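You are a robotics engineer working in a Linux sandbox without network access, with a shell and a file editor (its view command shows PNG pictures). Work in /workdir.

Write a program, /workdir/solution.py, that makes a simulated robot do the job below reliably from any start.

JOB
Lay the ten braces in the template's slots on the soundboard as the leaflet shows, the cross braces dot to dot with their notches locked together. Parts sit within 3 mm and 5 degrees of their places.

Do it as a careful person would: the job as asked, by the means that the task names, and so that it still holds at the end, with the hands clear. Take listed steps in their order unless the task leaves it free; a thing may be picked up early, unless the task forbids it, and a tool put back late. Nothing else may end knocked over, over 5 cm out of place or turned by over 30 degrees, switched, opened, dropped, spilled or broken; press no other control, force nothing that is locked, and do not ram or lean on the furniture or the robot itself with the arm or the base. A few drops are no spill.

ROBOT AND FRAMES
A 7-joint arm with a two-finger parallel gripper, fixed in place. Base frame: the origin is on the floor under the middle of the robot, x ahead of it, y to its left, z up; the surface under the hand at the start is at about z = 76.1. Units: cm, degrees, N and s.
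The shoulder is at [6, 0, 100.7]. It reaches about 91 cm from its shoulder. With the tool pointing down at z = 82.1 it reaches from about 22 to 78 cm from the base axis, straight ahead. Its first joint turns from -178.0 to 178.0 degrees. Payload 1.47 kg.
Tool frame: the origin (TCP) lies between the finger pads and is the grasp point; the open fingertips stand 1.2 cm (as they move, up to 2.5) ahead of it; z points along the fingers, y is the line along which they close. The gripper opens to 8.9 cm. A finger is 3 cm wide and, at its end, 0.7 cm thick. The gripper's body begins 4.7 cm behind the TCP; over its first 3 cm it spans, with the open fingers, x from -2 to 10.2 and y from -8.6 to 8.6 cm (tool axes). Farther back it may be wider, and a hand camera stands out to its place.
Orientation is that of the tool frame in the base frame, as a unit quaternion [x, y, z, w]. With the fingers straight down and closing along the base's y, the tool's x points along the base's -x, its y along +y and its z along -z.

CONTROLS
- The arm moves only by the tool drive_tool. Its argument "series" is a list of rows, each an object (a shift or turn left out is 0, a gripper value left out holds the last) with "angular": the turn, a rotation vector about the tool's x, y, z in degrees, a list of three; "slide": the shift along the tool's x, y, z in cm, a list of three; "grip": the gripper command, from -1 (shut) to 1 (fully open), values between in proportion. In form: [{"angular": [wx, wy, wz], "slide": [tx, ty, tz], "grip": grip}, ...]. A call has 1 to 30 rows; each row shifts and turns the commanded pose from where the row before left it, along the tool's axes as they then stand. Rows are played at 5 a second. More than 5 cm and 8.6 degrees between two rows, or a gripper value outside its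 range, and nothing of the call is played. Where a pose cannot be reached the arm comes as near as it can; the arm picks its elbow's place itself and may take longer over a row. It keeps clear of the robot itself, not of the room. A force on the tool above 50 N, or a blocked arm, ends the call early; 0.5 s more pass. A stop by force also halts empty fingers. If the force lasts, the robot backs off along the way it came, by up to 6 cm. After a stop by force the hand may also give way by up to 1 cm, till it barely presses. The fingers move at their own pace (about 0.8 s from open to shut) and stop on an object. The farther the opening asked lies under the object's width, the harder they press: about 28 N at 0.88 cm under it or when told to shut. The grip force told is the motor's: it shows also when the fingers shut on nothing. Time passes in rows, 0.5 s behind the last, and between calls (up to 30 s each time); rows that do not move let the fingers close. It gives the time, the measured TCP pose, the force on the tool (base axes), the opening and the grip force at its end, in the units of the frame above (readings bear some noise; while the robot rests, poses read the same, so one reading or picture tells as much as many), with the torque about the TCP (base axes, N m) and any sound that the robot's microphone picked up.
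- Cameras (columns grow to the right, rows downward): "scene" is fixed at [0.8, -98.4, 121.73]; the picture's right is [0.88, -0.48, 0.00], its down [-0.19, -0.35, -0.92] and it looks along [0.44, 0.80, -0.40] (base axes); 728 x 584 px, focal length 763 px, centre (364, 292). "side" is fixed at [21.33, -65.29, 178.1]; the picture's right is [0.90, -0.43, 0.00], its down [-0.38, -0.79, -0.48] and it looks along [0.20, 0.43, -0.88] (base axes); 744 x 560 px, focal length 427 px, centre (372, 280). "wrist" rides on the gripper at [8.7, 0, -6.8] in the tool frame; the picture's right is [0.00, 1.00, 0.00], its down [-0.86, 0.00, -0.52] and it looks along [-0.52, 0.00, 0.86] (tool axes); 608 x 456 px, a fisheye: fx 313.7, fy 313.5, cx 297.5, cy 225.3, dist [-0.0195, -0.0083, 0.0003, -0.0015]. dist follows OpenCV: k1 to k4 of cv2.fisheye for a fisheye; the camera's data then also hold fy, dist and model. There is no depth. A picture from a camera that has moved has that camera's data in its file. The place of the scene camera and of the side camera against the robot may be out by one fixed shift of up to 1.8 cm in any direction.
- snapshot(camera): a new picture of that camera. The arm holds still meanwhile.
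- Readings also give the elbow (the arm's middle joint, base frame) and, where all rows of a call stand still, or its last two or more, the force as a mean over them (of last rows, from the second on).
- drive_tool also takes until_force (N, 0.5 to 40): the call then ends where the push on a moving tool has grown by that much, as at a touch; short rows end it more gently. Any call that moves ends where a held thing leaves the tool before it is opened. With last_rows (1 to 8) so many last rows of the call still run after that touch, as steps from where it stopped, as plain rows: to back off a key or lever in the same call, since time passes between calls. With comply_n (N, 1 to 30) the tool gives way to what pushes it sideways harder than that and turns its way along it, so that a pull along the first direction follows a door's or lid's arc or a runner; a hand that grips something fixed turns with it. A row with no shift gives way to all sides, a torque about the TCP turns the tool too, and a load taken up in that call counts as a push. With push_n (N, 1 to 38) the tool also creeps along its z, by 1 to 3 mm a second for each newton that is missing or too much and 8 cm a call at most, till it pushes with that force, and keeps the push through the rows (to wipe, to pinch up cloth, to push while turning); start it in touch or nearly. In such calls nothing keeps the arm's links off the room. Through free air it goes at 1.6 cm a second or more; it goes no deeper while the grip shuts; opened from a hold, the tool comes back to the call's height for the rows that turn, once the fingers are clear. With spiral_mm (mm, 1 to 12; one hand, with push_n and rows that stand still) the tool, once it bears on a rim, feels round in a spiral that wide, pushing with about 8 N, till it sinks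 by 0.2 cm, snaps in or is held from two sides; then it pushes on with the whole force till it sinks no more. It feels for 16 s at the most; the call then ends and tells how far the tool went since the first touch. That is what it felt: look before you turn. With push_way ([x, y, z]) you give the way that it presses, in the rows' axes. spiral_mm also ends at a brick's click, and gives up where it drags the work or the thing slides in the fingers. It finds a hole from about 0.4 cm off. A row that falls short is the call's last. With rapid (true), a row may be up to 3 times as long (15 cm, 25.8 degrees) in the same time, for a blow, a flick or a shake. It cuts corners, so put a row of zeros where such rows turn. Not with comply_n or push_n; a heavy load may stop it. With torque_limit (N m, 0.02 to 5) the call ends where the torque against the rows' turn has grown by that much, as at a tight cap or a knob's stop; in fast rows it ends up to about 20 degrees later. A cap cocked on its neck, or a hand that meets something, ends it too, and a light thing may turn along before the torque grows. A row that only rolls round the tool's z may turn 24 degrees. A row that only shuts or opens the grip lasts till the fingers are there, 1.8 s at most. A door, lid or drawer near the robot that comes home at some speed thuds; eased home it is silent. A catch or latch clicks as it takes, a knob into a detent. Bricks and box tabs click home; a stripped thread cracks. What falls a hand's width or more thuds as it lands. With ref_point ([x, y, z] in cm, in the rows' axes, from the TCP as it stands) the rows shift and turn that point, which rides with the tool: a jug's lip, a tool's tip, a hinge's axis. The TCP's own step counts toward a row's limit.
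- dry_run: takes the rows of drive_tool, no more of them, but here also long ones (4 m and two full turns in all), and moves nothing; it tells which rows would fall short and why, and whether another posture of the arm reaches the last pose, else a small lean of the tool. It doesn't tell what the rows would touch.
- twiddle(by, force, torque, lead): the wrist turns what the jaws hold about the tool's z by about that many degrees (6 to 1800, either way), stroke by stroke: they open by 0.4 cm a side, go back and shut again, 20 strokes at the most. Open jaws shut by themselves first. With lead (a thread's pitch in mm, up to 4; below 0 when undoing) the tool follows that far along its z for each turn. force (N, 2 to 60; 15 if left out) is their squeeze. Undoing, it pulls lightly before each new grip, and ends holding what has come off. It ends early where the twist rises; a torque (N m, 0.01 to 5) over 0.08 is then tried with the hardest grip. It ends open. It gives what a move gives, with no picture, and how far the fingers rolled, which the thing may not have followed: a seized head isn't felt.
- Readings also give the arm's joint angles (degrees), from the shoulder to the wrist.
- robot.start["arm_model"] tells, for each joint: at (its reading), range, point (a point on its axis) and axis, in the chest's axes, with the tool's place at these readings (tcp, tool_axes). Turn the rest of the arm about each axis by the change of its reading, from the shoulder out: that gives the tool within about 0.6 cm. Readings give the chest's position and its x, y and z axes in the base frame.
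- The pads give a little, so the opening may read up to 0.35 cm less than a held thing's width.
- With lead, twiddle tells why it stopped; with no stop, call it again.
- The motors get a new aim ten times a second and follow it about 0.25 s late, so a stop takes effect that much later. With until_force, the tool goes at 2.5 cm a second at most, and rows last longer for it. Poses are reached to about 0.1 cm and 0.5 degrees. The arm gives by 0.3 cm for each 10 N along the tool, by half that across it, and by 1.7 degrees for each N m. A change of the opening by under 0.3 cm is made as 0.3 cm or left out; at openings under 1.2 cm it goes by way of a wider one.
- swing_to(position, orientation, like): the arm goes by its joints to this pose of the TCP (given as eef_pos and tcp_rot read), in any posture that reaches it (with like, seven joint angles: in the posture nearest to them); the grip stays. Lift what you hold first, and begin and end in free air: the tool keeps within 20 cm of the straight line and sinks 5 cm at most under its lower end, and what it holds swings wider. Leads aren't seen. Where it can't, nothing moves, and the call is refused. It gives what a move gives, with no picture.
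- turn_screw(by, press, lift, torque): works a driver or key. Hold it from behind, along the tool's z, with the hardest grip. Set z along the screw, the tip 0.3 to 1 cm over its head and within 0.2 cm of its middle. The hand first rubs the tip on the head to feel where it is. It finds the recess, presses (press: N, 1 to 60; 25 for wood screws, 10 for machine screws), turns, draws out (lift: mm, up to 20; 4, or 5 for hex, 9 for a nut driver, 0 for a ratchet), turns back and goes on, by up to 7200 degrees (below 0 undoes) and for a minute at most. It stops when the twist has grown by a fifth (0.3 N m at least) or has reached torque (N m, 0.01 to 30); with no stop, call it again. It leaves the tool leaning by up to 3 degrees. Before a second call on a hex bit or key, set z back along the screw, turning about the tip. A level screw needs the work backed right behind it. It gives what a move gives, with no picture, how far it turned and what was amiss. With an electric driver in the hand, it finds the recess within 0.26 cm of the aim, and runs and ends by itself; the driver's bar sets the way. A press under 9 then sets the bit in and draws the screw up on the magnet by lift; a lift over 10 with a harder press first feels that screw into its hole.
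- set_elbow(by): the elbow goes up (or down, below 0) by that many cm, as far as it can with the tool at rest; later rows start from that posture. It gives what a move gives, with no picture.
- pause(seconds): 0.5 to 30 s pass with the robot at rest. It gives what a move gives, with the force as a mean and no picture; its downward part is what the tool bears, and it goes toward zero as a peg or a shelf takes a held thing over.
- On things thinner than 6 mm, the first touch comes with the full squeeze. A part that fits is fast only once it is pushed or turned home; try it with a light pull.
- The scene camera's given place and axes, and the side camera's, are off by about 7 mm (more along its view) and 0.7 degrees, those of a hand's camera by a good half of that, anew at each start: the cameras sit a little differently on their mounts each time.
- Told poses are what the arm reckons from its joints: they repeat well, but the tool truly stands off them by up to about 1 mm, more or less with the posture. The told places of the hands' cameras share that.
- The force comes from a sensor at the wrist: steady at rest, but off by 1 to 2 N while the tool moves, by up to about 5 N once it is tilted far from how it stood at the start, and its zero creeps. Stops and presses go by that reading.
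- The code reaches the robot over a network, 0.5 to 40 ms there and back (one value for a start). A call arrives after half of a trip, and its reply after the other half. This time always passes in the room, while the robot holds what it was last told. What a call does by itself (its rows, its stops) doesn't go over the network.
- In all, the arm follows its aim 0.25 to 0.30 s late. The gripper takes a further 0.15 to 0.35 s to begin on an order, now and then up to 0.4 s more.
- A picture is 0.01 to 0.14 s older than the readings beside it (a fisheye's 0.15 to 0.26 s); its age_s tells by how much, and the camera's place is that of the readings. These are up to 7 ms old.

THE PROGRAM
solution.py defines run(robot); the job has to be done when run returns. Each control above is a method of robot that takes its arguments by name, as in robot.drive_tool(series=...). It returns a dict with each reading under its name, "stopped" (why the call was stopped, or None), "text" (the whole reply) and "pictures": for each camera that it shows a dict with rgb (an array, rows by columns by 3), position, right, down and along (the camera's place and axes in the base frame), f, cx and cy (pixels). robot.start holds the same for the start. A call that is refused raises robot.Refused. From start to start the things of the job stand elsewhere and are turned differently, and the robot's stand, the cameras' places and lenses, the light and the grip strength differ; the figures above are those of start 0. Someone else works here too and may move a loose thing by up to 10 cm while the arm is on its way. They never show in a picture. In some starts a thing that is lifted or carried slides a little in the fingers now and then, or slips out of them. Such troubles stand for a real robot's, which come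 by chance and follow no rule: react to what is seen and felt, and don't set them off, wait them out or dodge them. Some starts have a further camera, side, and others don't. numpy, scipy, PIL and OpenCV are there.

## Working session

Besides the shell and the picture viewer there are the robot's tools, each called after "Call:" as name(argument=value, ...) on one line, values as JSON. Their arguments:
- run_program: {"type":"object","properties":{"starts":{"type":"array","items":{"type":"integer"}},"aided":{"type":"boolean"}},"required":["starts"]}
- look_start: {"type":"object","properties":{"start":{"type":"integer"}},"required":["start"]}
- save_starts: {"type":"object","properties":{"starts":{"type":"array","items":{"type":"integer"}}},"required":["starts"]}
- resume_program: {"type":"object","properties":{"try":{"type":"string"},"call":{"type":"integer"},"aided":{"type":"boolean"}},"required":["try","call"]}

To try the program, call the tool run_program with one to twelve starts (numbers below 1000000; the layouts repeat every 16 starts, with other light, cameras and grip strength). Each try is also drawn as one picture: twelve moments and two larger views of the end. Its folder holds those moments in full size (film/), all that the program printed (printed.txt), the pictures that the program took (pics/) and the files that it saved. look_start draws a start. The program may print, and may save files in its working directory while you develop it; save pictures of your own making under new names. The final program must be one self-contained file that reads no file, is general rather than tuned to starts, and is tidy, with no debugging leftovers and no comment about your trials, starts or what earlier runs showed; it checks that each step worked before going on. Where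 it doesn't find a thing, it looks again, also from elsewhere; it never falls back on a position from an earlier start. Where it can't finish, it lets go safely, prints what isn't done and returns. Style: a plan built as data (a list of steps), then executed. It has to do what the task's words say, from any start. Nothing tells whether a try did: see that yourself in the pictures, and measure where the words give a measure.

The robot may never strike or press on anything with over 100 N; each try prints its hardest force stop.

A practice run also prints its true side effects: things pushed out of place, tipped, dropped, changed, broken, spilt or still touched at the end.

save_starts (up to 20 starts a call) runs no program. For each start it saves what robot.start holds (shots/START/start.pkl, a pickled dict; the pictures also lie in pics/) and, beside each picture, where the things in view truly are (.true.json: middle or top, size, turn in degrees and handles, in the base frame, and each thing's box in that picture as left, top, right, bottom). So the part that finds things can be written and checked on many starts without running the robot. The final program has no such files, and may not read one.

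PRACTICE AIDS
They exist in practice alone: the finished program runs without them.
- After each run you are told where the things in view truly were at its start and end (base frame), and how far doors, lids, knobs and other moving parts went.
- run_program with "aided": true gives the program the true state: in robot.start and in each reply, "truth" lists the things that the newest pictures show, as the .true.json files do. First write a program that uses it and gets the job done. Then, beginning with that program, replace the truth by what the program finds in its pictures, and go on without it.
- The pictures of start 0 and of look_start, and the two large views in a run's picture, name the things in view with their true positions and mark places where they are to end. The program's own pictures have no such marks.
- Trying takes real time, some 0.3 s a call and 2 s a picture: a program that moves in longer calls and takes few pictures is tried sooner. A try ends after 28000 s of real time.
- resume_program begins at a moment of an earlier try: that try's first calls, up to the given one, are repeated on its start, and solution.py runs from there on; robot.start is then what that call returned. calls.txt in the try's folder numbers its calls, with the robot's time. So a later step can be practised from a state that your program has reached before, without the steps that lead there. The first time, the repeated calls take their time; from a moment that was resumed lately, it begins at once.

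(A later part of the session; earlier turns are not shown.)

```bash
cd /workdir && cat dev/parts/a_base.py dev/parts/d_arm.py
```

```text
"""Lays the ten braces into the slots of the soundboard's template.

Lengths are in cm, angles in degrees, poses are 4 x 4 matrices. A brace's frame has its origin
in the middle of its foot, x along it (toward the dot, if it has one) and z up. The board's frame
lies in the template's top, with x toward the tail and y toward the blue dot.
"""
from collections import Counter
from dataclasses import dataclass, replace
from itertools import product

import cv2
import numpy as np
from scipy.interpolate import CubicSpline
from scipy.ndimage import gaussian_filter1d
from scipy.spatial.transform import Rotation

# ---------------------------------------------------------------- the parts


@dataclass(frozen=True)
class Kind:
    """A brace's shape: a flat top between two tapers."""
    name: str
    length: float
    width: float
    height: float
    taper: float
    end_height: float
    dot: str = ""

    def profile(self):
        """The corners (x, z) of the top, from one end to the other."""
        share, rise = np.array([0, 0.435, 1]), np.array([0, 0.585, 1])
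        x = self.length / 2 - self.taper * share
        z = self.end_height + (self.height - self.end_height) * rise
        return np.r_[-x, x[::-1]], np.r_[z, z[::-1]]

    @property
    def upright(self):
        return self.height > self.width

    def upside_down(self):
        """The shape that a camera sees from above when the brace stands on its top."""
        return replace(self, end_height=self.height, dot="")

    def on_its_side(self):
        """The shape that the fingers meet when the brace lies on its side."""
        return replace(self, width=self.height, height=self.width, dot="")


RED = Kind("red-dotted cross brace", 29.5, 0.8, 1.6, 6.0, 0.48, "red")
BLUE = Kind("blue-dotted cross brace", 29.5, 0.8, 1.6, 6.0, 0.48, "blue")
LONG_TONE = Kind("long tone bar", 19.05, 0.65, 1.44, 4.5, 0.45)
SHORT_TONE = Kind("short tone bar", 14.4, 0.65, 1.44, 3.45, 0.45)
FINGER = Kind("finger brace", 4.8, 0.65, 1.35, 1.2, 0.48)
WIDE = Kind("wide transverse brace", 20.4, 1.2, 1.7, 3.45, 0.51)
NARROW = Kind("narrow transverse brace", 14.4, 0.9, 1.5, 2.8, 0.5)
KINDS = (RED, BLUE, LONG_TONE, SHORT_TONE, FINGER, WIDE, NARROW)
NOTCH_AT, DOT_AT, DOT_RADIUS, DOT_RISE = 3.25, 7.43, 0.315, 0.05


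@dataclass(frozen=True)
class Step:
    """One brace and its slot, given by its middle and direction in the board's frame."""
    kind: Kind
    x: float
    y: float
    turn: float


PLAN = [
    Step(RED, 1.942, 2.299, -135.0),
    Step(BLUE, 1.942, -2.299, 135.0),
    Step(LONG_TONE, 14.263, -0.600, -69.10),
    Step(SHORT_TONE, 18.016, 3.603, -66.68),
    Step(FINGER, 3.147, 8.034, -75.0),
    Step(FINGER, 6.194, 11.072, -75.0),
    Step(FINGER, 3.147, -8.034, 75.0),
    Step(FINGER, 6.194, -11.072, 75.0),
    Step(WIDE, -14.074, 0.0, 90.0),
    Step(NARROW, -18.274, 0.0, 90.0),
]

SLOT_DEPTH, SLOT_PLAY_ALONG, SLOT_PLAY_ACROSS = 0.5, 0.21, 0.11
BOARD_HEIGHT, USUAL_TOP = 2.6, 76.6
SOUNDBOARD_RIM, BASE_RIM = 1.0, 1.8
HOLE = (-7.828, 0.0, 4.484)
BOARD_DOTS = {"red": (-6.468, -8.029, 0.615), "blue": (-6.468, 8.029, 0.615)}
BRIDGE_PLATE = np.array([[5.444, 2.961], [8.292, 5.619], [8.292, -5.619], [5.444, -2.961]])
OUTLINE = CubicSpline(np.linspace(0, np.pi, 37), [
    23.43, 23.46, 23.52, 23.54, 23.50, 23.35, 23.08, 22.70, 22.13, 21.35, 20.39, 19.23, 17.89,
    16.44, 14.97, 13.56, 12.40, 11.51, 10.82, 10.35, 10.06, 9.92, 9.96, 10.21, 10.75, 11.74,
    13.43, 15.74, 17.94, 19.57, 20.70, 21.27, 21.37, 21.26, 21.14, 21.06, 21.05], bc_type="clamped")
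LEAFLET_WIDTH, LEAFLET_DEPTH, LEAFLET_HEIGHT, LEAFLET_LEAN = 42.0, 19.3, 26.5, 30.0

# ---------------------------------------------------------------- poses


def rigid(shift=(0, 0, 0), turn=(0, 0, 0)):
    pose = np.eye(4)
    pose[:3, :3] = cv2.Rodrigues(np.radians(np.array(turn, float)))[0]
    pose[:3, 3] = shift
    return pose


def level(x, y, z, turn):
    return rigid((x, y, z), (0, 0, turn))


def nudged(pose, change):
    """The pose shifted and turned along its own axes."""
    return pose @ rigid(change[:3], change[3:6])


def raised(pose, by):
    return rigid((0, 0, by)) @ pose


def inverse(pose):
    return np.linalg.inv(pose)


def offset(start, end):
    """The shift and turn, along the axes of start, that lead to end."""
    step = inverse(start) @ end
    return np.r_[step[:3, 3], Rotation.from_matrix(step[:3, :3]).as_rotvec(degrees=True)]


def apply(pose, points):
    return np.asarray(points) @ pose[:3, :3].T + pose[:3, 3]


def heading(pose):
    return np.degrees(np.arctan2(pose[1, 0], pose[0, 0]))


def wrapped(angle):
    return (angle + 180) % 360 - 180


def direction(angle):
    return np.array([np.cos(np.radians(angle)), np.sin(np.radians(angle))])


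def unit(vectors):
    return vectors / (np.linalg.norm(vectors, axis=-1, keepdims=True) + 1e-12)


def outline(grow=0.0, count=240):
    """Points round the template and their outward normals."""
    angle = np.linspace(-np.pi, np.pi, count, endpoint=False)
    radius, slope = OUTLINE(np.abs(angle))[:, None], (OUTLINE(np.abs(angle), 1) * np.sign(angle))[:, None]
    radial = np.c_[np.cos(angle), np.sin(angle)]
    normal = unit(radial * radius - radial[:, ::-1] * [-1, 1] * slope)
    return radial * radius + grow * normal, normal


def beyond_outline(points):
    """About how far points, given in the board's frame, lie outside the template's outline."""
    angle = np.abs(np.arctan2(points[..., 1], points[..., 0]))
    radius = OUTLINE(angle)
    return (np.hypot(points[..., 0], points[..., 1]) - radius) * radius / np.hypot(radius, OUTLINE(angle, 1))


def spine(length, count):
    """Points along a brace's foot, in its frame."""
    return np.outer(np.linspace(-0.5, 0.5, count), (length, 0, 0))


def toppling(kind, way):
    """The frame of a brace that lies on its side, in the frame of the shape that it then has."""
    return rigid((0, way * kind.height / 2, kind.width / 2), (90 * way, 0, 0))


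def slot_pose(step):
    """The frame of the seated brace in the board's frame."""
    return level(step.x, step.y, -SLOT_DEPTH, step.turn)


# ---------------------------------------------------------------- the arm

STILL = [{}, {}]
FELL_SHORT = "it fell short"
DOWN = np.diag([1.0, -1, -1, 1])


class Trouble(Exception):
    """A step did not work out."""


def tool_down(turn=0.0, pitch=0.0, roll=0.0):
    """Fingers down, the camera's side toward turn; a pitch above 0 makes the camera look more steeply down."""
    return level(0, 0, 0, turn) @ DOWN @ rigid(turn=(0, pitch, 0)) @ rigid(turn=(roll, 0, 0))


def grip_for(gap):
    return float(np.clip(2 * gap / FULL_GAP - 1, -1, 1))


def hand_spheres(gap):
    """Spheres (x, y, z, radius) in the tool's frame that cover the hand."""
    knuckle = np.interp(gap, [0, FULL_GAP], [4.6, 7.0])
    pairs = [(0, gap / 2 + 0.2, 1.0, 1.7), (0, knuckle, -4.6, 2.0), (0, 3.0, -7.5, 3.4), (0, 2.6, -12, 3.9)]
    singles = [(9.4, 0, -8.0, 2.3), (6, 0, -10.5, 1.5), (-3.5, 0, -9.5, 3.0),
               (0, 0, -16, 4.8), (0, 0, -21, 4.9), (0, 0, -25, 5.0)]
    return np.array(pairs + [(x, -y, z, radius) for x, y, z, radius in pairs] + singles)


class Arm:
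    """Moves the arm and keeps its last readings and the pose it was last told to take."""

    def __init__(self, robot):
        self.robot, self.reading = robot, robot.start
        model, chest = robot.start["arm_model"], robot.start["chest position"]
        self.rest = np.array(model["at"])
        self.limits = np.array(model["range"])
        self.points = np.array(model["point"]) + chest
        self.axes = unit(np.array(model["axis"]))
        self.rest_tool = rigid(np.add(model["tcp"], chest),
                               Rotation.from_matrix(np.array(model["tool_axes"]).T).as_rotvec(degrees=True))
        self.base = self.points[0, :2]
        self.aim = self.pose

    @property
    def pose(self):
        return rigid(self.reading["eef_pos"], Rotation.from_quat(self.reading["tcp_rot"]).as_rotvec(degrees=True))

    @property
    def gap(self):
        return self.reading["finger_gap"]

    @property
    def joints(self):
        return np.array(self.reading["joint angles"])

    def bearing(self, point):
        return np.degrees(np.arctan2(point[1] - self.base[1], point[0] - self.base[0]))

    def forward(self, joints):
        """The tool's pose, and a point on and the direction of each joint's axis."""
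        link, points, axes = np.eye(4), [], []
        for point, axis, angle in zip(self.points, self.axes, joints - self.rest):
            points.append(apply(link, point))
            axes.append(link[:3, :3] @ axis)
            turn = rigid(turn=axis * angle)
            turn[:3, 3] = point - apply(turn, point)
            link = link @ turn
        return link @ self.rest_tool, np.array(points), np.array(axes)

    def posture(self, pose):
        """The joint angles, elbow up, that reach the pose with some room to spare, or None."""
        bearing = self.bearing(pose[:3, 3])
        joints = np.array([bearing, 15, 0, 110, 0, 55, wrapped(bearing - heading(pose))])
        free = [0, 1, 3, 4, 5, 6]
        for _ in range(25):
            tool, points, axes = self.forward(joints)
            miss = np.r_[pose[:3, 3] - tool[:3, 3], 30 * cv2.Rodrigues(pose[:3, :3] @ tool[:3, :3].T)[0].ravel()]
            if np.abs(miss).max() < 1e-3:
                joints[6] = wrapped(joints[6])
                inside = np.all((joints > self.limits[:, 0] + 3) & (joints < self.limits[:, 1] - 3))
                easy = joints[3] > 32 and abs(joints[4]) < 100 and joints[5] > 12 and abs(joints[6]) < 169
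                return joints if inside and easy else None
            jacobian = np.c_[np.cross(axes, tool[:3, 3] - points), 30 * axes][free].T
            step = np.degrees(np.linalg.solve(jacobian.T @ jacobian + 0.01 * np.eye(6), jacobian.T @ miss))
            joints[free] += step / max(1, np.abs(step).max() / 25)
        return None

    def spheres(self, joints, gap):
        """Spheres in the base frame that cover the hand and the forearm."""
        tool, points, _ = self.forward(joints)
        hand = hand_spheres(gap)
        forearm = np.linspace(points[3], points[5], 6) - (0, 0, 2)
        return np.r_[apply(tool, hand[:, :3]), forearm], np.r_[hand[:, 3], np.full(6, 7.0)]

    def note(self, reading):
        self.reading = reading
        return reading["stopped"]

    def swing(self, joints, pose=None):
        """Goes by the joints to their pose, or to one near it; gives why the move was stopped, if it was."""
        pose = self.forward(joints)[0] if pose is None else pose
        target = {"position": pose[:3, 3].tolist(),
                  "orientation": Rotation.from_matrix(pose[:3, :3]).as_quat().tolist()}
        for posture in ({"like": joints.tolist()}, {}):
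            try:
                stopped = self.note(self.robot.swing_to(**target, **posture))
            except self.robot.Refused:
                continue
            self.aim = self.pose if stopped else pose
            return stopped
        return self.move(pose)

    def move(self, *poses, step=2.0, force=None):
        """Goes along straight lines through the poses; gives why the move was stopped, if it was."""
        path = [self.aim]
        for pose in poses:
            start, change = path[-1], offset(path[-1], pose)
            count = int(max(np.linalg.norm(change[:3]) / step, np.linalg.norm(change[3:]) / 7)) + 1
            path += [nudged(start, change * (k + 1) / count) for k in range(count)]
        limit = {"until_force": force} if force else {}
        for first in range(0, len(path) - 1, 28):
            part = path[first:first + 29]
            changes = [offset(start, end) for start, end in zip(part, part[1:])]
            rows = [{"slide": change[:3].tolist(), "angular": change[3:].tolist()} for change in changes]
            stopped = self.note(self.robot.drive_tool(series=rows + STILL, **limit))
            self.aim = part[-1]
            if stopped:
                way = unit(part[-1][:3, 3] - part[0][:3, 3])
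                self.aim = rigid(way * (way @ (self.pose[:3, 3] - part[-1][:3, 3]))) @ part[-1]
            if np.any(np.abs(offset(self.aim, self.pose)) > (0.3, 0.3, 0.3, 1.2, 1.2, 1.2)):
                self.aim = self.pose
                return stopped or FELL_SHORT
            if stopped:
                return stopped
        return None

    def feel_for_opening(self, size):
        """Presses down lightly and feels round in a spiral of so many mm till the tool sinks.

        Then the place it got to becomes the aim, so that the arm is left without strain.
        """
        down = -self.aim[2, :3]
        self.note(self.robot.drive_tool(series=STILL, push_n=5, spiral_mm=size, push_way=down.tolist()))
        self.aim = rigid(self.pose[:3, 3] - self.aim[:3, 3]) @ self.aim
        return self.swing(self.joints, self.aim)

    def set_gap(self, gap):
        self.note(self.robot.drive_tool(series=[{"grip": grip_for(gap)}]))

    def loosen(self, gap, rows):
        """Opens the fingers for just so many rows; these move a hair, so that they don't wait for the fingers."""
        opening = [{"slide": [0.02, 0, 0], "grip": grip_for(gap)}] * rows
        self.note(self.robot.drive_tool(series=opening + [{"slide": [-0.02 * rows, 0, 0], "grip": -1}] + 2 * STILL))

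    def open_wide(self):
        if self.gap < FULL_GAP - 0.5:
            self.set_gap(FULL_GAP)
```

```bash
cd /workdir && sed -n 1,420p dev/parts/e_job.py
```

```text
# ---------------------------------------------------------------- the job

CARRY_HEIGHT = 2.4
TOUCH = 3.0
SLOPE, TIPPING_ROLL = 21.5, 38
END_ALLOWANCE, OVERLAP = 0.06, 0.3
ON_FLOOR, IN_SLOT, OVER_NOTCH, IN_NOTCH = 0.12, 0.36, 0.54, 0.9
NOTCH_HOPS = 0.04 * np.array([(0, 0), (0, -1), (-1, 0), (1, 0), (0, 1), (0, -2), (-2, -1), (2, -1), (0, 2), (0, 0)])
TILTS = (0, 6, -6, 12, -12, 18, -18, 23, -23)


@dataclass
class Grasp:
    """A way to take a brace: the tool's pose, the fingers' opening and how the brace then sits in the hand.

    good tells that it can then be laid or, if it lies on its side, be stood up. For a lying one the
    fingers go down till they touch, and back by rebound.
    """
    tool: np.ndarray
    gap: float
    in_hand: np.ndarray
    good: bool
    cost: float
    rebound: float = 0.0


def lean_for(kind):
    """How far the hand is rolled to take a lying brace aslant: the higher finger must still overlap it."""
    return min(np.degrees(np.arcsin((kind.width - OVERLAP) / (kind.height + 1.04))), 14)


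def grasp_at(shape, brace, along, turn, pitch, roll, lean=None):
    """The grasp at that place along the brace; lean is the roll that it takes to stand up a lying one."""
    pitching, rolling = np.abs(np.sin(np.radians([pitch, roll])))
    high = shape.upright and abs(pitch) < 7
    tip = (0.75 if high else 0.3 if shape.upright else 0.12) + FINGER_HALF_WIDTH * pitching
    hand = tool_down(turn, pitch) @ rigid((0, 0, -FINGER_TIP))
    tool = brace @ rigid((along, 0, tip + (shape.width / 2 + (not high)) * rolling), (roll, 0, 0)) @ hand
    in_hand = inverse(rigid((along, 0, tip + (not high) * rolling)) @ hand)
    if not shape.upright:
        good = roll == lean and abs(along) < 0.8 and pitch == 0
        cost = 0.5 * abs(along) + 0.2 * abs(pitch) + (0 if good else 3 + 0.5 * abs(roll))
        if good:
            rebound = shape.height - OVERLAP - (shape.width + 1.04) * rolling
            return Grasp(tool, shape.width + 0.5, in_hand, True, cost, rebound)
        return Grasp(tool, shape.width + 1.1, in_hand, False, cost, 0.12)
    mark = apply(inverse(CAMERA_IN_TOOL) @ in_hand, (DOT_AT if shape.dot else shape.length / 2, 0, 0.5))
    good = high and turn == 0 and -mark[1] / mark[2] < 0.76 and abs(along) < 3.1
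    if shape is BLUE:
        good &= along < NOTCH_AT - 2.6
    best_along = 1.2 if shape in (WIDE, LONG_TONE) else 0
    cost = 4 * (not good) + 0.3 * abs(along - best_along) + 0.1 * abs(pitch) + 0.08 * abs(roll)
    return Grasp(tool, shape.width + 1.1, in_hand, good, cost)


def sits_well(kind, error):
    """Whether a brace that was sighted this far from its seat stands upright and level in it."""
    one_end_up = abs(np.radians(error[4])) * kind.length
    return np.all(np.abs(error[:4]) < (0.35, 0.3, 0.55, 5)) and one_end_up < 0.3


def backed_off(tool, by):
    return nudged(tool, (0, 0, -by, 0, 0, 0))


class Job:
    def __init__(self, robot):
        self.robot, self.arm = robot, Arm(robot)
        self.mount_error = np.zeros(6)
        self.board = self.room = None
        self.sightings = []
        self.seated = {}
        self.held = self.in_hand = self.marks = None
        self.lost_at, self.missed_at, self.tolerance = None, [], 1

    # ------------------------------------------------------------ moving

    def clearance(self, joints, gap):
        """The least room between the arm, with what it holds, and the walls or the leaflet."""
        if self.room is None:
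            return np.inf
        centres, radii = self.arm.spheres(joints, gap)
        room = np.min(self.room.room_around(centres) - radii)
        if self.held:
            room = min(room, self.room.room_around(self.held_points(self.arm.forward(joints)[0])).min())
        return room

    def held_points(self, tool):
        return apply(tool @ self.in_hand, spine(self.held.length, 9))

    def headroom(self, joints):
        """How high the fingers, and what they hold, are over the tallest brace on the board."""
        tool = self.arm.forward(joints)[0]
        lowest = apply(tool, [(0, 0, FINGER_TIP)])
        if self.held:
            lowest = np.r_[lowest, self.held_points(tool)]
        return lowest[:, 2].min() - (USUAL_TOP if self.board is None else self.board[2, 3]) - 1.2

    def least_margin(self, stops):
        """How near the arm comes to anything on its way through these postures, if that is under 2 cm."""
        return min(min(self.clearance(joints, self.arm.gap), 2.5 * self.headroom(joints), 2.0)
                   for first, second in zip(stops, stops[1:])
                   for joints in np.linspace(first, second, 3 + int(np.abs(second - first).max() / 5)))

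    def route(self, goal):
        """Postures that lead to the goal clear of the room."""
        start = self.arm.joints

        def routes():
            yield [goal]
            middle = self.arm.forward((start + goal) / 2)[0]
            for by in (2, 5):
                yield [self.arm.posture(raised(middle, by)), goal]
            height = max(self.arm.forward(joints)[0][2, 3] for joints in (start, goal))
            free = self.arm.bearing(self.board[:, 3]) if self.board is not None else start[0]
            for radius, by in product((44, 34), (2, 10)):
                folded = self.arm.posture(level(*(self.arm.base + (radius, 0)), height + by, 0) @ DOWN)
                if folded is None:
                    continue
                first, last, *turning = (np.r_[bearing, folded[1:6], roll] for bearing, roll in (
                    (start[0], start[6]), (goal[0], goal[6]), (free, start[6]), (free, goal[6])))
                yield from ([(first + last) / 2, goal], [first, goal], [last, goal], [first, last, goal],
                            [turning[0], turning[1], goal], [first, *turning, last, goal])

        wanted = min(self.least_margin([joints, joints]) for joints in (start, goal)) - 0.3
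        best = (-np.inf, None)
        for route in routes():
            if all(joints is not None for joints in route):
                best = max(best, (self.least_margin([start, *route]), route), key=lambda pair: pair[0])
                if best[0] >= wanted:
                    break
        if best[0] < min(wanted, 0):
            raise Trouble("there is no free way for the arm")
        return best[1]

    def check(self, stopped, since):
        """Passes on why a move was stopped, unless the brace has slipped out since the tool was at that pose."""
        if self.held and self.arm.gap < 0.35:
            back = since[:3, 3] - self.arm.pose[:3, 3]
            self.held, self.lost_at = None, self.arm.pose[:3, 3] + unit(back) * min(8, np.linalg.norm(back))
            raise Trouble("it slipped out of the fingers")
        return stopped

    def move(self, *poses, **how):
        since = self.arm.pose
        return self.check(self.arm.move(*poses, **how), since)

    def swing(self, joints):
        since = self.arm.pose
        stopped = self.check(self.arm.swing(joints), since)
        if stopped:
            raise Trouble(f"the arm was stopped on its way: {stopped}")

    def carry(self, joints):
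        """Goes the way of a swing, but gently."""
        stops = np.linspace(self.arm.joints, joints, 2 + int(np.abs(joints - self.arm.joints).max() / 6))
        stopped = self.move(*(self.arm.forward(stop)[0] for stop in stops[1:]), step=2.4)
        if stopped == FELL_SHORT:
            trace("fell short", self.arm.joints, joints)  # DEV
            self.swing(joints)
        elif stopped:
            raise Trouble(f"the arm was stopped on its way: {stopped}")

    def settle(self):
        self.check(self.arm.note(self.robot.pause(seconds=0.5)), self.arm.pose)

    def rise(self, height=CARRY_HEIGHT):
        """Lifts the hand, and what it holds, to at least this height over the template."""
        missing = height - 1.2 - self.headroom(self.arm.joints)
        if missing > 0.3:
            up = raised(self.arm.aim, missing)
            self.move(up if self.arm.posture(up) is not None else backed_off(self.arm.aim, missing))

    def travel(self, pose):
        goal = self.arm.posture(pose)
        if goal is None:
            raise Trouble("it is out of reach")
        self.rise()
        for joints in self.route(goal):
            (self.carry if self.held else self.swing)(joints)
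        self.settle()

    # ------------------------------------------------------------ looking

    def look(self):
        return View(self.robot.snapshot(camera="wrist")["pictures"]["wrist"], self.arm.gap, self.mount_error)

    def look_at(self, point, distance):
        """A view of the point from a pose that is reachable and clear of the room, or None."""
        bearing, options = self.arm.bearing(point), []
        for turn, pitch, roll in product((0, 45, -45, 90, -90), (30, 15, 45, 60, 0), (0, 20, -20)):
            tool = tool_down(bearing + turn, pitch, roll)
            tool[:3, 3] = point - apply(tool @ CAMERA_IN_TOOL, (0, 0, distance))
            options.append((abs(turn) / 6 + abs(pitch - 30) + abs(roll), len(options), tool))
        for _, _, tool in sorted(options):
            joints = self.arm.posture(tool)
            if joints is not None and self.clearance(joints, FULL_GAP) > 3 and self.headroom(joints) > 3:
                self.travel(tool)
                self.arm.open_wide()
                return self.look()
        return None

    def views_over(self, board):
        """Views of the whole board from several sides, one after another."""
        bearing = self.arm.bearing(board[:, 3])
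        for turn, pitch, height, inward in ((0, 28, 24, -1), (0, 0, 20, -4), (100, 12, 21, 2), (-100, 12, 21, 2)):
            self.travel(rigid((*(board[:2, 3] - inward * direction(bearing)), USUAL_TOP + height))
                        @ tool_down(bearing + turn, pitch))
            yield self.look()

    def find_board(self):
        """Finds the board, and from several sides of it how the wrist camera sits on the hand."""
        pictures = self.robot.start["pictures"]
        views = [View(pictures["wrist"], self.arm.gap)]
        fixed = [View(picture) for name, picture in pictures.items() if name != "wrist"]
        self.arm.open_wide()

        def guesses():
            yield rough_board(views[:1])
            yield rough_board(views[:1] + fixed)
            for turn in (0, -40, 40, -80, 80):
                bearing = wrapped(self.arm.bearing(views[0].tool[:, 3]) + turn)
                place = self.arm.base + 32 * direction(bearing)
                self.travel(rigid((*place, USUAL_TOP + 32)) @ tool_down(bearing, 30))
                yield rough_board([self.look()])

        for guess in guesses():
            over, share = [], 0
            for view in [] if guess is None else self.views_over(guess):
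                guess = guess if over else rough_board([view])
                if guess is None:
                    break
                over.append(view)
                guess, self.mount_error, share = fit_board(over, guess, self.mount_error)
                trace("board", guess[:3, 3], heading(guess), self.mount_error, share)  # DEV
            if share > 0.55:
                self.board = guess
                for view in views + over:
                    view.pose = nudged(view.told, self.mount_error)
                return views + over
            self.mount_error = np.zeros(6)
        raise Trouble("the template was not found")

    def survey(self, views):
        """Maps the table round the board and notes the braces on it."""
        for x, y in ((0, -16), (36, -6), (-36, -6)):
            self.room = map_room(views, self.board)
            for share in (1, 0.8, 0.6, 0.4):
                view = self.look_at(apply(self.board, (share * x, share * y, -BOARD_HEIGHT)), 42)
                if view:
                    views.append(view)
                    break
        self.room = map_room(views, self.board)
        trace("room", self.room.table[:3, 3], heading(self.room.table), self.room.half_size, self.room.open_side, self.room.leaflet is not None and (self.room.leaflet[:3, 3], heading(self.room.leaflet)))  # DEV
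        for view in views:
            self.note_braces(view)

    def note_braces(self, view):
        """Brings the list of loose braces up to date with what the view shows."""
        seated = self.braces_on_board(self.board)
        fresh, kept = sight_braces(view, self.board, self.room, seated), []
        for old in self.sightings:
            same = [new for new in fresh if new.overlaps(old, 2.5 if new.on_board or old.on_board else 1.3)]
            if not same:
                over_table, over_board, _ = backdrops(view, old.line(9, 0.8), self.board, self.room, seated)
                if np.mean(over_table | over_board) < 0.8:
                    kept.append(old)
            elif all(new.quality < old.quality and (new.cut or np.abs(offset(old.pose, new.pose)[:2]).max() < 1)
                     for new in same):
                fresh = [new for new in fresh if new not in same]
                kept.append(old)
            else:
                for new in same:
                    new.tries, new.looked_at = max(new.tries, old.tries), new.looked_at or old.looked_at
                    if abs(new.length - old.length) < 1.5:
                        new.kind, new.placed = old.kind, old.placed
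        self.sightings = kept + fresh
        trace("sightings", len(kept), " ".join(f"({s.pose[0, 3]:.1f},{s.pose[1, 3]:.1f},{heading(s.pose):.0f} L{s.length:.1f}{s.dot[:1]}{'c' * s.cut}{'B' * s.on_board})" for s in fresh))  # DEV

    def scan(self, point, distance):
        view = self.look_at(np.r_[point[:2], self.room.table[2, 3]], distance)
        if view:
            self.note_braces(view)

    def inspect(self, sighting):
        sighting.looked_at, sighting.quality = True, 0
        self.scan(sighting.pose[:, 3], 32)

    def candidates(self, kind):
        """The sightings that may be a brace of this kind, the first choice first."""
        here = self.arm.pose[:3, 3]
        return sorted((seen for seen in self.sightings if seen.misfit(kind) < self.tolerance and seen.tries < 4),
                      key=lambda seen: (seen.tries // 2, not seen.on_board,
                                        max(seen.misfit(kind), 0.5) + 0.002 * seen.distance(here)))

    def search(self, kind):
        """Looks over the table and the board till a promising brace of this kind is known."""
        near = self.arm.pose[:3, 3] if self.lost_at is None else self.lost_at
        if self.lost_at is not None:
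            self.scan(self.lost_at, 36)
            self.lost_at = None
        x, y = (np.linspace(12 - half, half - 12, 1 + int(half / 13)) for half in self.room.half_size)
        places = sorted((apply(self.room.table, (*place, 0)) for place in product(x, y)),
                        key=lambda place: np.linalg.norm(place - near))
        places = [place for place in places if np.linalg.norm(place[:2] - self.arm.base) < 88]
        for _ in range(2 * len(places)):
            partial = [seen for seen in self.sightings if seen.cut and not seen.looked_at
                       and seen.length < kind.length + 1 and seen.dot in ("", kind.dot)]
            if any(seen.tries < 2 for seen in self.candidates(kind)) or not places:
                partial = [seen for seen in partial if seen.on_board]
                if not partial:
                    break
            if partial:
                self.inspect(min(partial, key=lambda seen: seen.distance(near)))
            else:
                self.scan(places.pop(0), 36)

    # ------------------------------------------------------------ taking a brace

    def finger_room(self, grasp, own):
        """How much room the opened fingers have from the board and the other braces."""
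        points = apply(grasp.tool, [(x, side * (grasp.gap / 2 + y), FINGER_TIP)
                                    for x, y, side in product((-1.5, -0.5, 0.5, 1.5), (0.2, 0.8), (1, -1))])
        others = [other for other in self.sightings if other is not own]
        lowest = points[:, 2].min() - self.board[2, 3]
        rooms = [np.inf]
        if lowest < -1.0:
            rooms.append(beyond_outline(apply(inverse(self.board), points)).min() - BASE_RIM)
        elif lowest < 1.2:
            others += [Sighting(pose, seated.length) for seated, pose in self.braces_on_board(self.board)]
        return min(rooms + [other.distance(points).min() - 0.5 for other in others])

    def plan_grasp(self, shape, brace, own=None, lean=None, tilts=TILTS):
        """The best grasp that the arm reaches clear of the room, or None."""
        farthest = shape.length / 2 - (shape.taper + 0.6 if shape.upright else 0.1)
        alongs = [along for along in (0, 0.6, 1.2, 2.2, 3, 4.5, 6, 7, 9, 12) if along <= farthest]
        alongs += [-along for along in alongs if along]
        if shape is RED:
            alongs = [along for along in alongs if abs(along - NOTCH_AT) > 1.5]
        sides = [(brace, 0), (brace, 180) if shape.dot or lean else (brace @ level(0, 0, 0, 180), 0)]
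        rolls = [roll for roll in tilts if abs(roll) <= 18] + ([lean] if lean else [])
        grasps = [grasp_at(shape, pose, along, turn, pitch, roll, lean)
                  for (pose, turn), along, pitch, roll in product(sides, alongs, tilts, rolls)
                  if np.hypot(pitch, roll) < 26]
        best = None
        for grasp in sorted(grasps, key=lambda grasp: grasp.cost):
            if best and grasp.cost >= best.cost:
                break
            postures = [self.arm.posture(grasp.tool)]
            if postures[0] is None:
                continue
            postures.append(self.arm.posture(backed_off(grasp.tool, 10)))
            if postures[1] is None:
                continue
            room = min(self.clearance(joints, grasp.gap) for joints in postures)
            fingers, twist = self.finger_room(grasp, own), abs(postures[0][6])
            missed = sum(np.linalg.norm(place - grasp.tool[:2, 3]) < 1 for place in self.missed_at)
            grasp.cost += (2 * max(0, 2 - room) + 100 * (room < 0.3) + 6 * max(0, 0.6 - fingers) + 20 * (fingers < 0)
                           + 0.05 * max(0, twist - 135) + 0.002 * twist + 3 * missed)
            if best is None or grasp.cost < best.cost:
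                best = grasp
        return best if best and best.cost < 100 else None

    def approach(self, shape, pose, sighting, lean=None):
        """Brings the hand to 10 cm over the best grasp of the shape, which it gives."""
        grasp = self.plan_grasp(shape, pose, sighting, lean)
        if grasp is None:
            raise Trouble("the hand cannot get at it")
        trace("grasp", round(grasp.cost, 2), grasp.good, offset(DOWN, grasp.in_hand), offset(grasp.tool @ grasp.in_hand, pose)[3:], self.arm.posture(grasp.tool))  # DEV
        change = np.abs(offset(self.arm.aim, backed_off(grasp.tool, 10)))
        if change[:3].max() > 3.5 or change[3:].max() > 15:
            self.travel(backed_off(grasp.tool, 10))
        return grasp

    def grip(self, shape, grasp):
        """Goes down to the grasp and shuts the fingers; tells whether they hold something."""
        if shape.upright:
            blocked = self.move(backed_off(grasp.tool, 2), grasp.tool, step=0.4, force=5)
        else:
            blocked = self.move(backed_off(grasp.tool, 2.2), step=0.5, force=5)
            if not blocked and self.move(backed_off(grasp.tool, -0.5), step=0.1, force=TOUCH) and grasp.rebound > 0.1:
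                self.move(backed_off(self.arm.aim, grasp.rebound))
        if not blocked:
            self.arm.set_gap(0)
        trace("closed", blocked, self.arm.gap, offset(grasp.tool, self.arm.pose), self.arm.reading["ft_force"])  # DEV
        if blocked or self.arm.gap < 0.45:
            self.missed_at.append(grasp.tool[:2, 3])
            self.move(backed_off(grasp.tool, 10))
            return False
        x, _, z = offset(grasp.tool, self.arm.pose)[:3]
        self.held, self.in_hand, self.marks = shape, inverse(rigid((x, 0, z))) @ grasp.in_hand, None
        return True

    def lift(self, sighting):
        self.sightings.remove(sighting)
        self.move(backed_off(self.arm.aim, 1), step=0.5)
        self.rise()

    def let_go(self, play=0.6):
        """Opens the fingers by so much and draws them off; a hand that is rolled far goes sideways."""
        self.held = None
        self.arm.set_gap(max(1.35, self.arm.gap + play))
        back = -self.arm.aim[:3, 2]
        self.move(rigid(1.8 * (back if back[2] > 0.85 else unit(back * (1, 1, 0.3)))) @ self.arm.aim, step=0.5)

    def note_marks(self, view):
        """Notes just how the part of the brace that sticks out of the fingers looks, while it is still on the table."""
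        pose = view.tool @ self.in_hand
        edges = brace_edges(view, self.held, pose)
        edges = edges.only(apply(self.in_hand, edges.points)[:, 0] > FINGER_HALF_WIDTH)
        change, _ = fit_edges([(view, edges, lambda values: nudged(pose, values))],
                              (0.2, 0.1, FIXED, FIXED, FIXED, 0.2), (5, 3, 2, 2))
        trace("held", change, shares_of(edges, _))  # DEV
        self.in_hand = nudged(self.in_hand, change) @ rigid((0 if self.held.dot else END_ALLOWANCE, 0, 0))
        self.marks = traced_edges(view, edges, view.tool @ self.in_hand)

    def still_in_place(self, view):
        """Whether the brace sits in the fingers as it was taken, or has at most sunk a little."""
        pose = view.tool @ self.in_hand
        for spread, reaches in (([FIXED] * 6, (2,)), ((0.04, 0.02, 0.3, FIXED, 1, 0.1), (6, 3, 2))):
```

```bash
cd /workdir && sed -n 420,840p dev/parts/e_job.py
```

```text
        for spread, reaches in (([FIXED] * 6, (2,)), ((0.04, 0.02, 0.3, FIXED, 1, 0.1), (6, 3, 2))):
            change, miss = fit_edges([(view, self.marks, lambda values: nudged(pose, values))], spread, reaches)
            trace("  same" if len(reaches) == 1 else "  slid", change, shares_of(self.marks, miss))  # DEV
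            if min(shares_of(self.marks, miss).values(), default=0) > 0.5:
                return abs(change[0]) < 0.15 and abs(change[2]) < 0.35 and abs(change[4]) < 2.5
        return False

    def take(self, kind, sighting):
        """Picks up the sighted brace if it stands or lies on the table; tells whether it can be laid like this."""
        grasp = self.approach(kind, sighting.pose, sighting)
        self.arm.set_gap(grasp.gap + 1.5)
        view = self.look()
        brace = identify(view, kind, sighting)
        others = [other for other in KINDS if other is not kind and sighting.misfit(other) < 1]
        if brace is None:
            sighting.kind = next((other for other in others if identify(view, other, sighting) is not None), None)
            return False
        shape, lean, sighting.pose = kind, None, brace
        if brace[2, 2] < 0.7:
            shape, way = kind.on_its_side(), np.sign(brace[2, 1])
            lean = way * lean_for(kind)
            sighting.pose = brace @ inverse(toppling(kind, way))
        sighting.length, sighting.cut = kind.length, False
        grasp = self.approach(shape, sighting.pose, sighting, lean)
        self.arm.set_gap(grasp.gap)
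        if self.move(backed_off(grasp.tool, 6), backed_off(grasp.tool, 2.5)):
            raise Trouble("the hand did not get to it")
        again, shares = fit_on_table(self.look(), kind, brace, 0.2)
        if max(shares["side"], shares.get("taper", 0)) < 0.6:
            self.move(backed_off(grasp.tool, 10))
            return False
        grasp.tool = again @ inverse(brace) @ grasp.tool
        if not self.grip(shape, grasp):
            return False
        if shape.upright and abs(self.arm.gap - shape.width) > 0.12:
            sighting.kind = next((other for other in others if abs(self.arm.gap - other.width) < 0.1), None)
            self.let_go()
            return False
        if grasp.good and shape.upright:
            self.note_marks(self.look())
        self.lift(sighting)
        if grasp.good and not shape.upright and self.arm.gap > kind.height - 0.25:
            self.stand_up(kind, np.sign(grasp.tool[:3, 1] @ brace[:3, 2]))
        return grasp.good and shape.upright

    def take_fallen(self, kind, sighting):
        """Picks up a brace that rests on other things; two views tell how it runs."""
        seen = []
        for side in (8, -8):
            view = self.look_at(apply(sighting.pose, (0, side, 0)), 27)
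            same = [new for new in (sight_braces(view, self.board, self.room, self.braces_on_board(self.board))
                                    if view else []) if new.overlaps(sighting, 3)]
            if not same:
                return
            seen.append(max(same, key=lambda new: new.length))
        start, end = triangulated(*sorted(seen, key=lambda new: -new.length))
        x, y, z = unit(end - start)
        middle = (start + end) / 2
        middle[2] = max(middle[2] - 0.65, self.room.table[2, 3])
        pose = level(*middle, np.degrees(np.arctan2(y, x))) @ rigid(turn=(0, -np.degrees(np.arcsin(z)), 0))
        trace("fallen", start, end)  # DEV
        shape = kind.on_its_side()
        grasp = self.approach(shape, pose, sighting)
        self.arm.set_gap(grasp.gap)
        self.move(backed_off(grasp.tool, 4))
        if not self.grip(shape, grasp):
            return
        slot = self.slot_under(pose)
        if slot is not None and min(abs(self.arm.gap - size) for size in (kind.width, kind.height)) > 0.12:
            self.free_in_slot(kind, slot, sighting)
        else:
            self.lift(sighting)

    def slot_under(self, brace):
        """The pose of the slot along which the brace lies, or None."""
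        slots = (self.board @ slot_pose(step) @ level(0, 0, 0, turn) for step, turn in product(PLAN, (0, 180)))
        return next((slot for slot in slots if np.all(np.abs(offset(slot, brace))[[0, 1, 5]] < (2, 0.8, 4))), None)

    def free_in_slot(self, kind, slot, sighting):
        """Rights the held brace, which leans wedged in a slot, by pinching its ends from a little beyond upright."""
        beyond = -0.3 * np.sign(offset(slot, self.arm.pose)[1])
        self.let_go(1.4)
        end = replace(kind.on_its_side(), length=1, width=kind.height + 1.1)
        places = [slot @ rigid((way * (kind.length / 2 - 0.7 * kind.taper), beyond, SLOT_DEPTH)) for way in (1, -1)]
        for place in 3 * [place for place in places if self.plan_grasp(end, place, sighting)]:
            grasp = self.approach(end, place, sighting)
            self.arm.set_gap(grasp.gap)
            self.move(backed_off(grasp.tool, 4))
            if self.grip(end, grasp):
                upright = self.arm.gap < kind.width + 0.1
                self.move(rigid(-beyond * slot[:3, 1]) @ self.arm.aim, step=0.2)
                self.let_go(1.4)
                if upright:
                    break

    def way_to_roll(self, rolls):
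        """Postures in which the hand takes these rolls at one free place, low over the table if that can be."""
        middle, height = self.arm.bearing(self.board[:, 3]), self.room.table[2, 3] + 22
        spots = [np.r_[self.arm.base + radius * direction(middle + aside), height]
                 for radius, aside in product((44, 50), range(-50, 51, 10))]

        def cost(spot):
            over_board = beyond_outline(apply(inverse(self.board), spot)) < 7
            near_edge = self.room.edge_distances(spot).min() < 10
            return np.linalg.norm(spot - self.arm.pose[:3, 3]) + 100 * (over_board or near_edge)

        for spot in sorted(spots, key=cost):
            way = [self.arm.posture(rigid(spot) @ tool_down(self.arm.bearing(spot), 0, roll)) for roll in rolls]
            if all(joints is not None for joints in way) and self.least_margin(way) >= 2:
                return way
        raise Trouble("there is no room to turn it over")

    def stand_up(self, kind, top_side):
        """Turns upright a brace that is held aslant by its foot and its top.

        The hand rolls till it points a little upward, with the foot on the lower finger. When the
        fingers open for a moment, the brace tips over onto that finger, and they shut on its sides.
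        The wide brace would slide instead. It is let down on the edge of its foot, and the upper finger,
        barely opened, pushes it upright as the hand draws off.
        """
        if kind is WIDE:
            self.set_down(kind, -top_side * TIPPING_ROLL, play=0.15)
            return
        way = self.way_to_roll(-top_side * np.array([0, 30, 60, 85, 90 + SLOPE]))
        self.travel(self.arm.forward(way[0])[0])
        for joints in way[1:]:
            self.carry(joints)
        self.settle()
        trace("up", self.arm.gap, np.degrees(np.arcsin(self.arm.pose[2, :3])), self.arm.joints)  # DEV
        self.look()  # DEV
        for rows in (1, 2, 2):
            self.arm.loosen(np.hypot(kind.width, kind.height) + 0.35, rows)
            if self.arm.gap < kind.width + 0.15:
                self.in_hand = self.in_hand @ rigid((0, 0, kind.width))
                break
        trace("turned", rows, self.arm.gap)  # DEV
        self.look()  # DEV
        for joints in way[-2::-1]:
            self.carry(joints)

    def easy_to_take(self, kind, brace, even_lying):
        ways = [(kind, None)] + [(kind.on_its_side(), way * lean_for(kind)) for way in (1, -1) if even_lying]
        grasps = (self.plan_grasp(shape, brace, lean=lean, tilts=(0,)) for shape, lean in ways)
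        return all(grasp and grasp.cost < 1.5 for grasp in grasps)

    def free_place(self, kind, roll, height):
        """A near place on the table for the held brace, roomy if that can be, and the tool's pose there."""
        here = self.arm.pose @ self.in_hand
        body = spine(kind.length, 3 + int(kind.length))
        knuckle = np.outer((0, 0.5, 1), (0, 5.2 * np.sign(roll), -4.6))
        rolling = rigid((0, 0, FINGER_TIP), (roll, 0, 0)) @ rigid((0, 0, -FINGER_TIP))
        span = np.arange(-60, 61, 3)
        places = sorted(product(span, span, (0, 30, -30, 60, -60, 90, -90, 135, -135)),
                        key=lambda place: np.hypot(*place[:2]) + abs(place[2]) / 6)
        for margin, (x, y, turn) in product((3.5, 2.2), places):
            brace = level(here[0, 3] + x, here[1, 3] + y, self.room.table[2, 3], heading(here) + turn)
            tool = brace @ inverse(self.in_hand) @ rolling
            points = np.r_[apply(brace, body), apply(tool, knuckle)]
            if (not 30 < np.linalg.norm(brace[:2, 3] - self.arm.base) < 68
                    or self.room.edge_distances(points).min() < 4 or self.room.room_around(points).min() < 4
                    or beyond_outline(apply(inverse(self.board), points)).min() < BASE_RIM + margin - 0.5
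                    or any(other.distance(points).min() < margin for other in self.sightings)):
                continue
            postures = [self.arm.posture(raised(tool, by)) for by in (0, height)]
            if (all(joints is not None and self.clearance(joints, 2) > 1.5 for joints in postures)
                    and self.easy_to_take(kind, brace, even_lying=roll or not self.held.upright)):
                return brace, tool
        raise Trouble("there is no free place on the table")

    def set_down(self, kind, roll=0, play=0.6):
        """Puts the held brace, rolled by so much, on a free place of the table where it is easy to take."""
        height = BOARD_HEIGHT + CARRY_HEIGHT + 1 + abs(roll) / 20
        brace, tool = self.free_place(kind, roll, height)
        trace("set down", brace[:3, 3], heading(brace))  # DEV
        self.travel(raised(tool, height))
        touch = TOUCH + abs(roll) / 12
        if not self.move(raised(tool, 2), step=0.5, force=touch):
            self.move(raised(tool, -1), step=0.15, force=touch)
        trace("set", offset(tool, self.arm.pose))  # DEV
        self.sightings.append(Sighting(brace, kind.length, quality=0, placed=True))
        self.let_go(play)

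    def fetch(self, kind):
        """Ends with a brace of this kind in the hand, held so that it can be laid.

        One that stands on a free place and still does not show its shape is upside down, and is toppled.
        """
        for _ in range(10):
            self.search(kind)
            if not self.candidates(kind):
                break
            sighting = self.candidates(kind)[0]
            sighting.tries += 1
            if sighting.on_board or sighting.tries > 2:
                self.take_fallen(kind, sighting)
            elif self.take(kind, sighting):
                for other in self.sightings:
                    other.tries = 0
                self.missed_at, self.tolerance = [], 1
                return
            if self.held:
                upside_down = sighting.placed and sighting.tries > 2 and self.arm.gap < kind.width + 0.15
                self.set_down(kind, TIPPING_ROLL if upside_down else 0)
            elif sighting.kind in (None, kind):
                self.inspect(sighting)
        for sighting in self.sightings:
            sighting.tries, sighting.kind = 0, None
        self.tolerance = min(self.tolerance + 1, 4)
        raise Trouble("it was not found, or could not be taken")

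    def empty_hand(self, kind):
        """Puts down what the hand holds: on a free place, or else gently right where it is."""
        if self.held:
            self.tried(f"Putting down the {kind.name}", self.set_down, kind)
        if self.held:
            self.arm.move(raised(self.arm.aim, self.room.table[2, 3] - self.arm.aim[2, 3]), step=0.4, force=TOUCH)
            self.lost_at = self.arm.pose[:3, 3]
            self.let_go()

    # ------------------------------------------------------------ laying a brace

    def braces_on_board(self, board):
        return [(step.kind, board @ pose) for step, pose in self.seated.items()]

    def board_as_seen(self, views, others=()):
        """The board's pose as the last of these views, all taken close together, has it."""
        def track(index, view):
            braces = self.braces_on_board(self.board) + list(others)
            if self.held:
                braces.append((self.held, view.tool @ self.in_hand))

            def place(values):
                slack = values[6 + 6 * index:12 + 6 * index] if view is not views[-1] else np.zeros(6)
                return view.pose @ inverse(nudged(view.pose, slack)) @ nudged(self.board, values)
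            return view, visible_template(view, self.board, braces), place

        spread = [0.12] * 3 + [0.15] * 3 + ([0.015] * 3 + [0.04] * 3) * (len(views) - 1)
        values, _ = fit_edges([track(index, view) for index, view in enumerate(views)], spread, (5, 3, 2, 1.5))
        trace("board seen", values[:6], len(_), round(np.mean(_ < 1), 2))  # DEV
        return nudged(self.board, values)

    def seat_of(self, step):
        """Where the brace is to end, in the board's frame; the blue one goes by the red one's notch."""
        seat = slot_pose(step)
        if step.kind is BLUE:
            notch = apply(inverse(seat) @ self.seated[PLAN[0]], (NOTCH_AT, 0, 0))
            seat = seat @ rigid((np.clip(notch[0] - NOTCH_AT, -0.05, 0.05), np.clip(notch[1] / 2, -0.03, 0.03), 0))
        return seat

    def choose_seat(self, step):
        """The seat with the hand turned the easier way, and an offset beside it from which to look."""
        options = []
        asides = [(-5, 0)] if step.kind is FINGER else [(0, 2.2), (0, -2.2)]
        for turn, aside in product([0] if step.kind.dot else [0, 180], asides):
            seat = self.seat_of(step) @ level(0, 0, 0, turn)
            beside = rigid((*aside, SLOT_DEPTH + CARRY_HEIGHT))
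            postures = [self.arm.posture(self.board @ pose @ inverse(self.in_hand)) for pose in (seat, seat @ beside)]
            if all(joints is not None for joints in postures):
                room = min(self.clearance(joints, 2) for joints in postures)
                options.append((max(0, 2 - room) + abs(postures[0][6]) / 180, len(options), seat, beside))
        if not options:
            raise Trouble("its slot is out of reach")
        return min(options)[2:]

    def line_up(self, seat, hover, first_view):
        """Brings the held brace to just over its seat by sight; gives the board's pose as seen from there."""
        for corrections_left in (3, 2, 1, 0):
            view = self.look()
            if not self.still_in_place(view):
                raise Trouble("it has slid in the fingers")
            board = self.board_as_seen([first_view, view])
            error = offset(board @ seat, view.tool @ self.in_hand)
            trace("hover error", error)  # DEV
            at_ends = abs(error[1]) + abs(np.radians(error[5])) * self.held.length / 2
            if abs(error[0]) < 0.06 and at_ends < 0.07 or not corrections_left:
                return board
            wanted = raised(board @ seat, hover) @ inverse(self.in_hand)
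            self.move(wanted @ inverse(view.tool) @ self.arm.aim, step=0.5, force=5)

    def put_in(self, seat, board, hover):
        """Lowers the lined-up brace till it bears, and feels for the slot; gives how high over its seat it ends.

        A brace that has sunk in the fingers is in truth lower than that. Rubbing on the red brace
        could tip it over, so the blue one seeks the notch in small hops.
        """
        def height():
            return offset(self.board @ seat, self.arm.pose @ self.in_hand)[2]

        def aside():
            return offset(board @ seat, self.arm.pose @ self.in_hand)[:2]

        def shifted(*by):
            return rigid((board @ seat)[:3, :3] @ by) @ self.arm.aim

        def lower():
            self.move(raised(self.arm.aim, -height() - 0.3), step=0.06 if self.held is BLUE else 0.1, force=TOUCH)

        lower()
        trace("DOWN", self.held.name, 0, offset(self.board @ seat, self.arm.pose @ self.in_hand), self.arm.reading["ft_force"])  # DEV
        hops, highest = (NOTCH_HOPS, OVER_NOTCH) if self.held is BLUE else ([], hover - 0.1)
        for hop in hops:
            if height() < highest:
                break
            self.move(shifted(0, 0, 0.3), shifted(*(hop - aside()), 0.3))
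            lower()
            trace("hop", hop, aside(), round(height(), 2))  # DEV
        for size in (2, 3, 3):
            before, since = height(), self.arm.pose
            if not ON_FLOOR <= before < highest:
                break
            self.check(self.arm.feel_for_opening(size), since)
            trace("spiral", offset(self.board @ seat, self.arm.pose @ self.in_hand), self.arm.reading["ft_force"])  # DEV
            if size > 2 and before - 0.08 < height() < IN_SLOT:
                break
        if height() < IN_SLOT and abs(aside()[0]) > 0.07:
            self.move(shifted(-aside()[0], 0, 0), force=5)
            trace("centred", aside(), round(height(), 2), self.arm.reading["ft_force"])  # DEV
        return height()

    def seen_seated(self, view, kind, seat):
        """The pose of the brace if the view shows it upright in this seat, or None."""
        pose, shares = fit_brace(view, kind, seat, (0.3, 0.1, 0.01, 15, FIXED, 1), (12, 7, 4, 2, 2))
        trace("seated", kind.name, offset(seat, pose), shares)  # DEV
        return pose if shares["side"] >= 0.6 and sits_well(kind, offset(seat, pose)) else None

    def lay(self, step):
        """Puts the held brace into its slot; tells whether it was felt to reach the slot's floor."""
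        kind = step.kind
        seat, beside = self.choose_seat(step)
        hover, deep_enough = (kind.height / 2 + 1.1, IN_NOTCH) if kind is BLUE else (SLOT_DEPTH + 0.4, IN_SLOT)
        self.travel(self.board @ seat @ beside @ inverse(self.in_hand))
        first_view = self.look()
        board = self.board_as_seen([first_view])
        self.move(raised(board @ seat, SLOT_DEPTH + CARRY_HEIGHT) @ inverse(self.in_hand))
        for _ in range(2):
            self.move(raised(board @ seat, hover) @ inverse(self.in_hand), step=0.5, force=5)
            board = self.line_up(seat, hover, first_view)
            height = self.put_in(seat, board, hover)
            red_leans = (kind is BLUE and height > ON_FLOOR
                         and self.seen_seated(self.look(), RED, board @ self.seated[PLAN[0]]) is None)
            if height < deep_enough and not red_leans:
                break
            self.move(raised(self.arm.aim, hover + 0.3), step=0.5)
            if red_leans:
                self.lost_at = (self.board @ self.seated.pop(PLAN[0]))[:3, 3]
                raise Trouble("the brace under it has tipped")
        else:
            self.lost_at = (board @ seat)[:3, 3]
            raise Trouble("it did not go into its slot")
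        self.let_go()
        self.move(backed_off(self.arm.aim, 3.2))
        view = self.look()
        board = self.board_as_seen([view], [(kind, board @ seat)])
        pose = self.seen_seated(view, kind, board @ seat)
        if pose is None:
            self.lost_at = (board @ seat)[:3, 3]
            raise Trouble("it did not stay upright in its slot")
        self.seated[step] = inverse(board) @ pose
        return height < ON_FLOOR

    # ------------------------------------------------------------ the whole

    def verify(self):
        """Looks at the board from several sides and forgets each brace that does not sit well in its slot."""
        self.rise()
        self.arm.open_wide()
        views = list(self.views_over(self.board))
        boards = [self.board_as_seen([view]) for view in views]
        for step in list(self.seated):
            def track(view, seat):
                return view, brace_edges(view, step.kind, seat), lambda values: nudged(seat, values)

            tracks = [track(view, board @ slot_pose(step)) for view, board in zip(views, boards)]
            change, miss = fit_edges(tracks, (0.3, 0.1, 0.3, 15, 3, 1), (6, 3, 2))
            trace("verify", step.kind.name, change, len(miss), round(np.mean(miss < 1.5), 2))  # DEV
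            if np.mean(miss < 1.5) < 0.7 or not sits_well(step.kind, change):
                print(f"The {step.kind.name} does not sit well in its slot.")
                self.lost_at = (self.board @ self.seated.pop(step))[:3, 3]

    def steps_left(self):
        return [step for step in PLAN if step not in self.seated]

    def tried(self, what, action, *arguments):
        """What the action gives, or None, with a message, if it does not work out."""
        try:
            return action(*arguments)
        except (Trouble, self.robot.Refused, ValueError, cv2.error) as trouble:
            print(f"{what}: {trouble}.")
            trace("TROUBLE", repr(trouble), "" if isinstance(trouble, Trouble) else _tb.format_exc())  # DEV
            return None

    def carry_out(self, step):
        """Fetches and lays the step's brace; tells whether that went beyond doubt."""
        trace("=====", step.kind.name, self.arm.reading["time_s"])  # DEV
        self.fetch(step.kind)
        return self.lay(step)

    def work(self):
        """Always takes up the first step that is not done, and checks the board after any doubt and at the end."""
        self.survey(self.find_board())
        tries = Counter()
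        while self.steps_left():
            step = self.steps_left()[0]
            tries[step] += 1
            if tries[step] > 9:
                raise Trouble(f"the {step.kind.name} could not be laid")
            sure = self.tried(f"The {step.kind.name}", self.carry_out, step)
            self.empty_hand(step.kind)
            if self.seated and not (sure and self.steps_left()):
                self.tried("Checking the board", self.verify)


def run(robot):
    job = Job(robot)
    job.tried("Stopping", job.work)
    job.tried("Drawing the hand clear", job.rise, 10)
    missing = [step.kind.name for step in job.steps_left()]
    print("Not laid: " + ", ".join(missing) + "." if missing else "All ten braces sit in their slots.")
```

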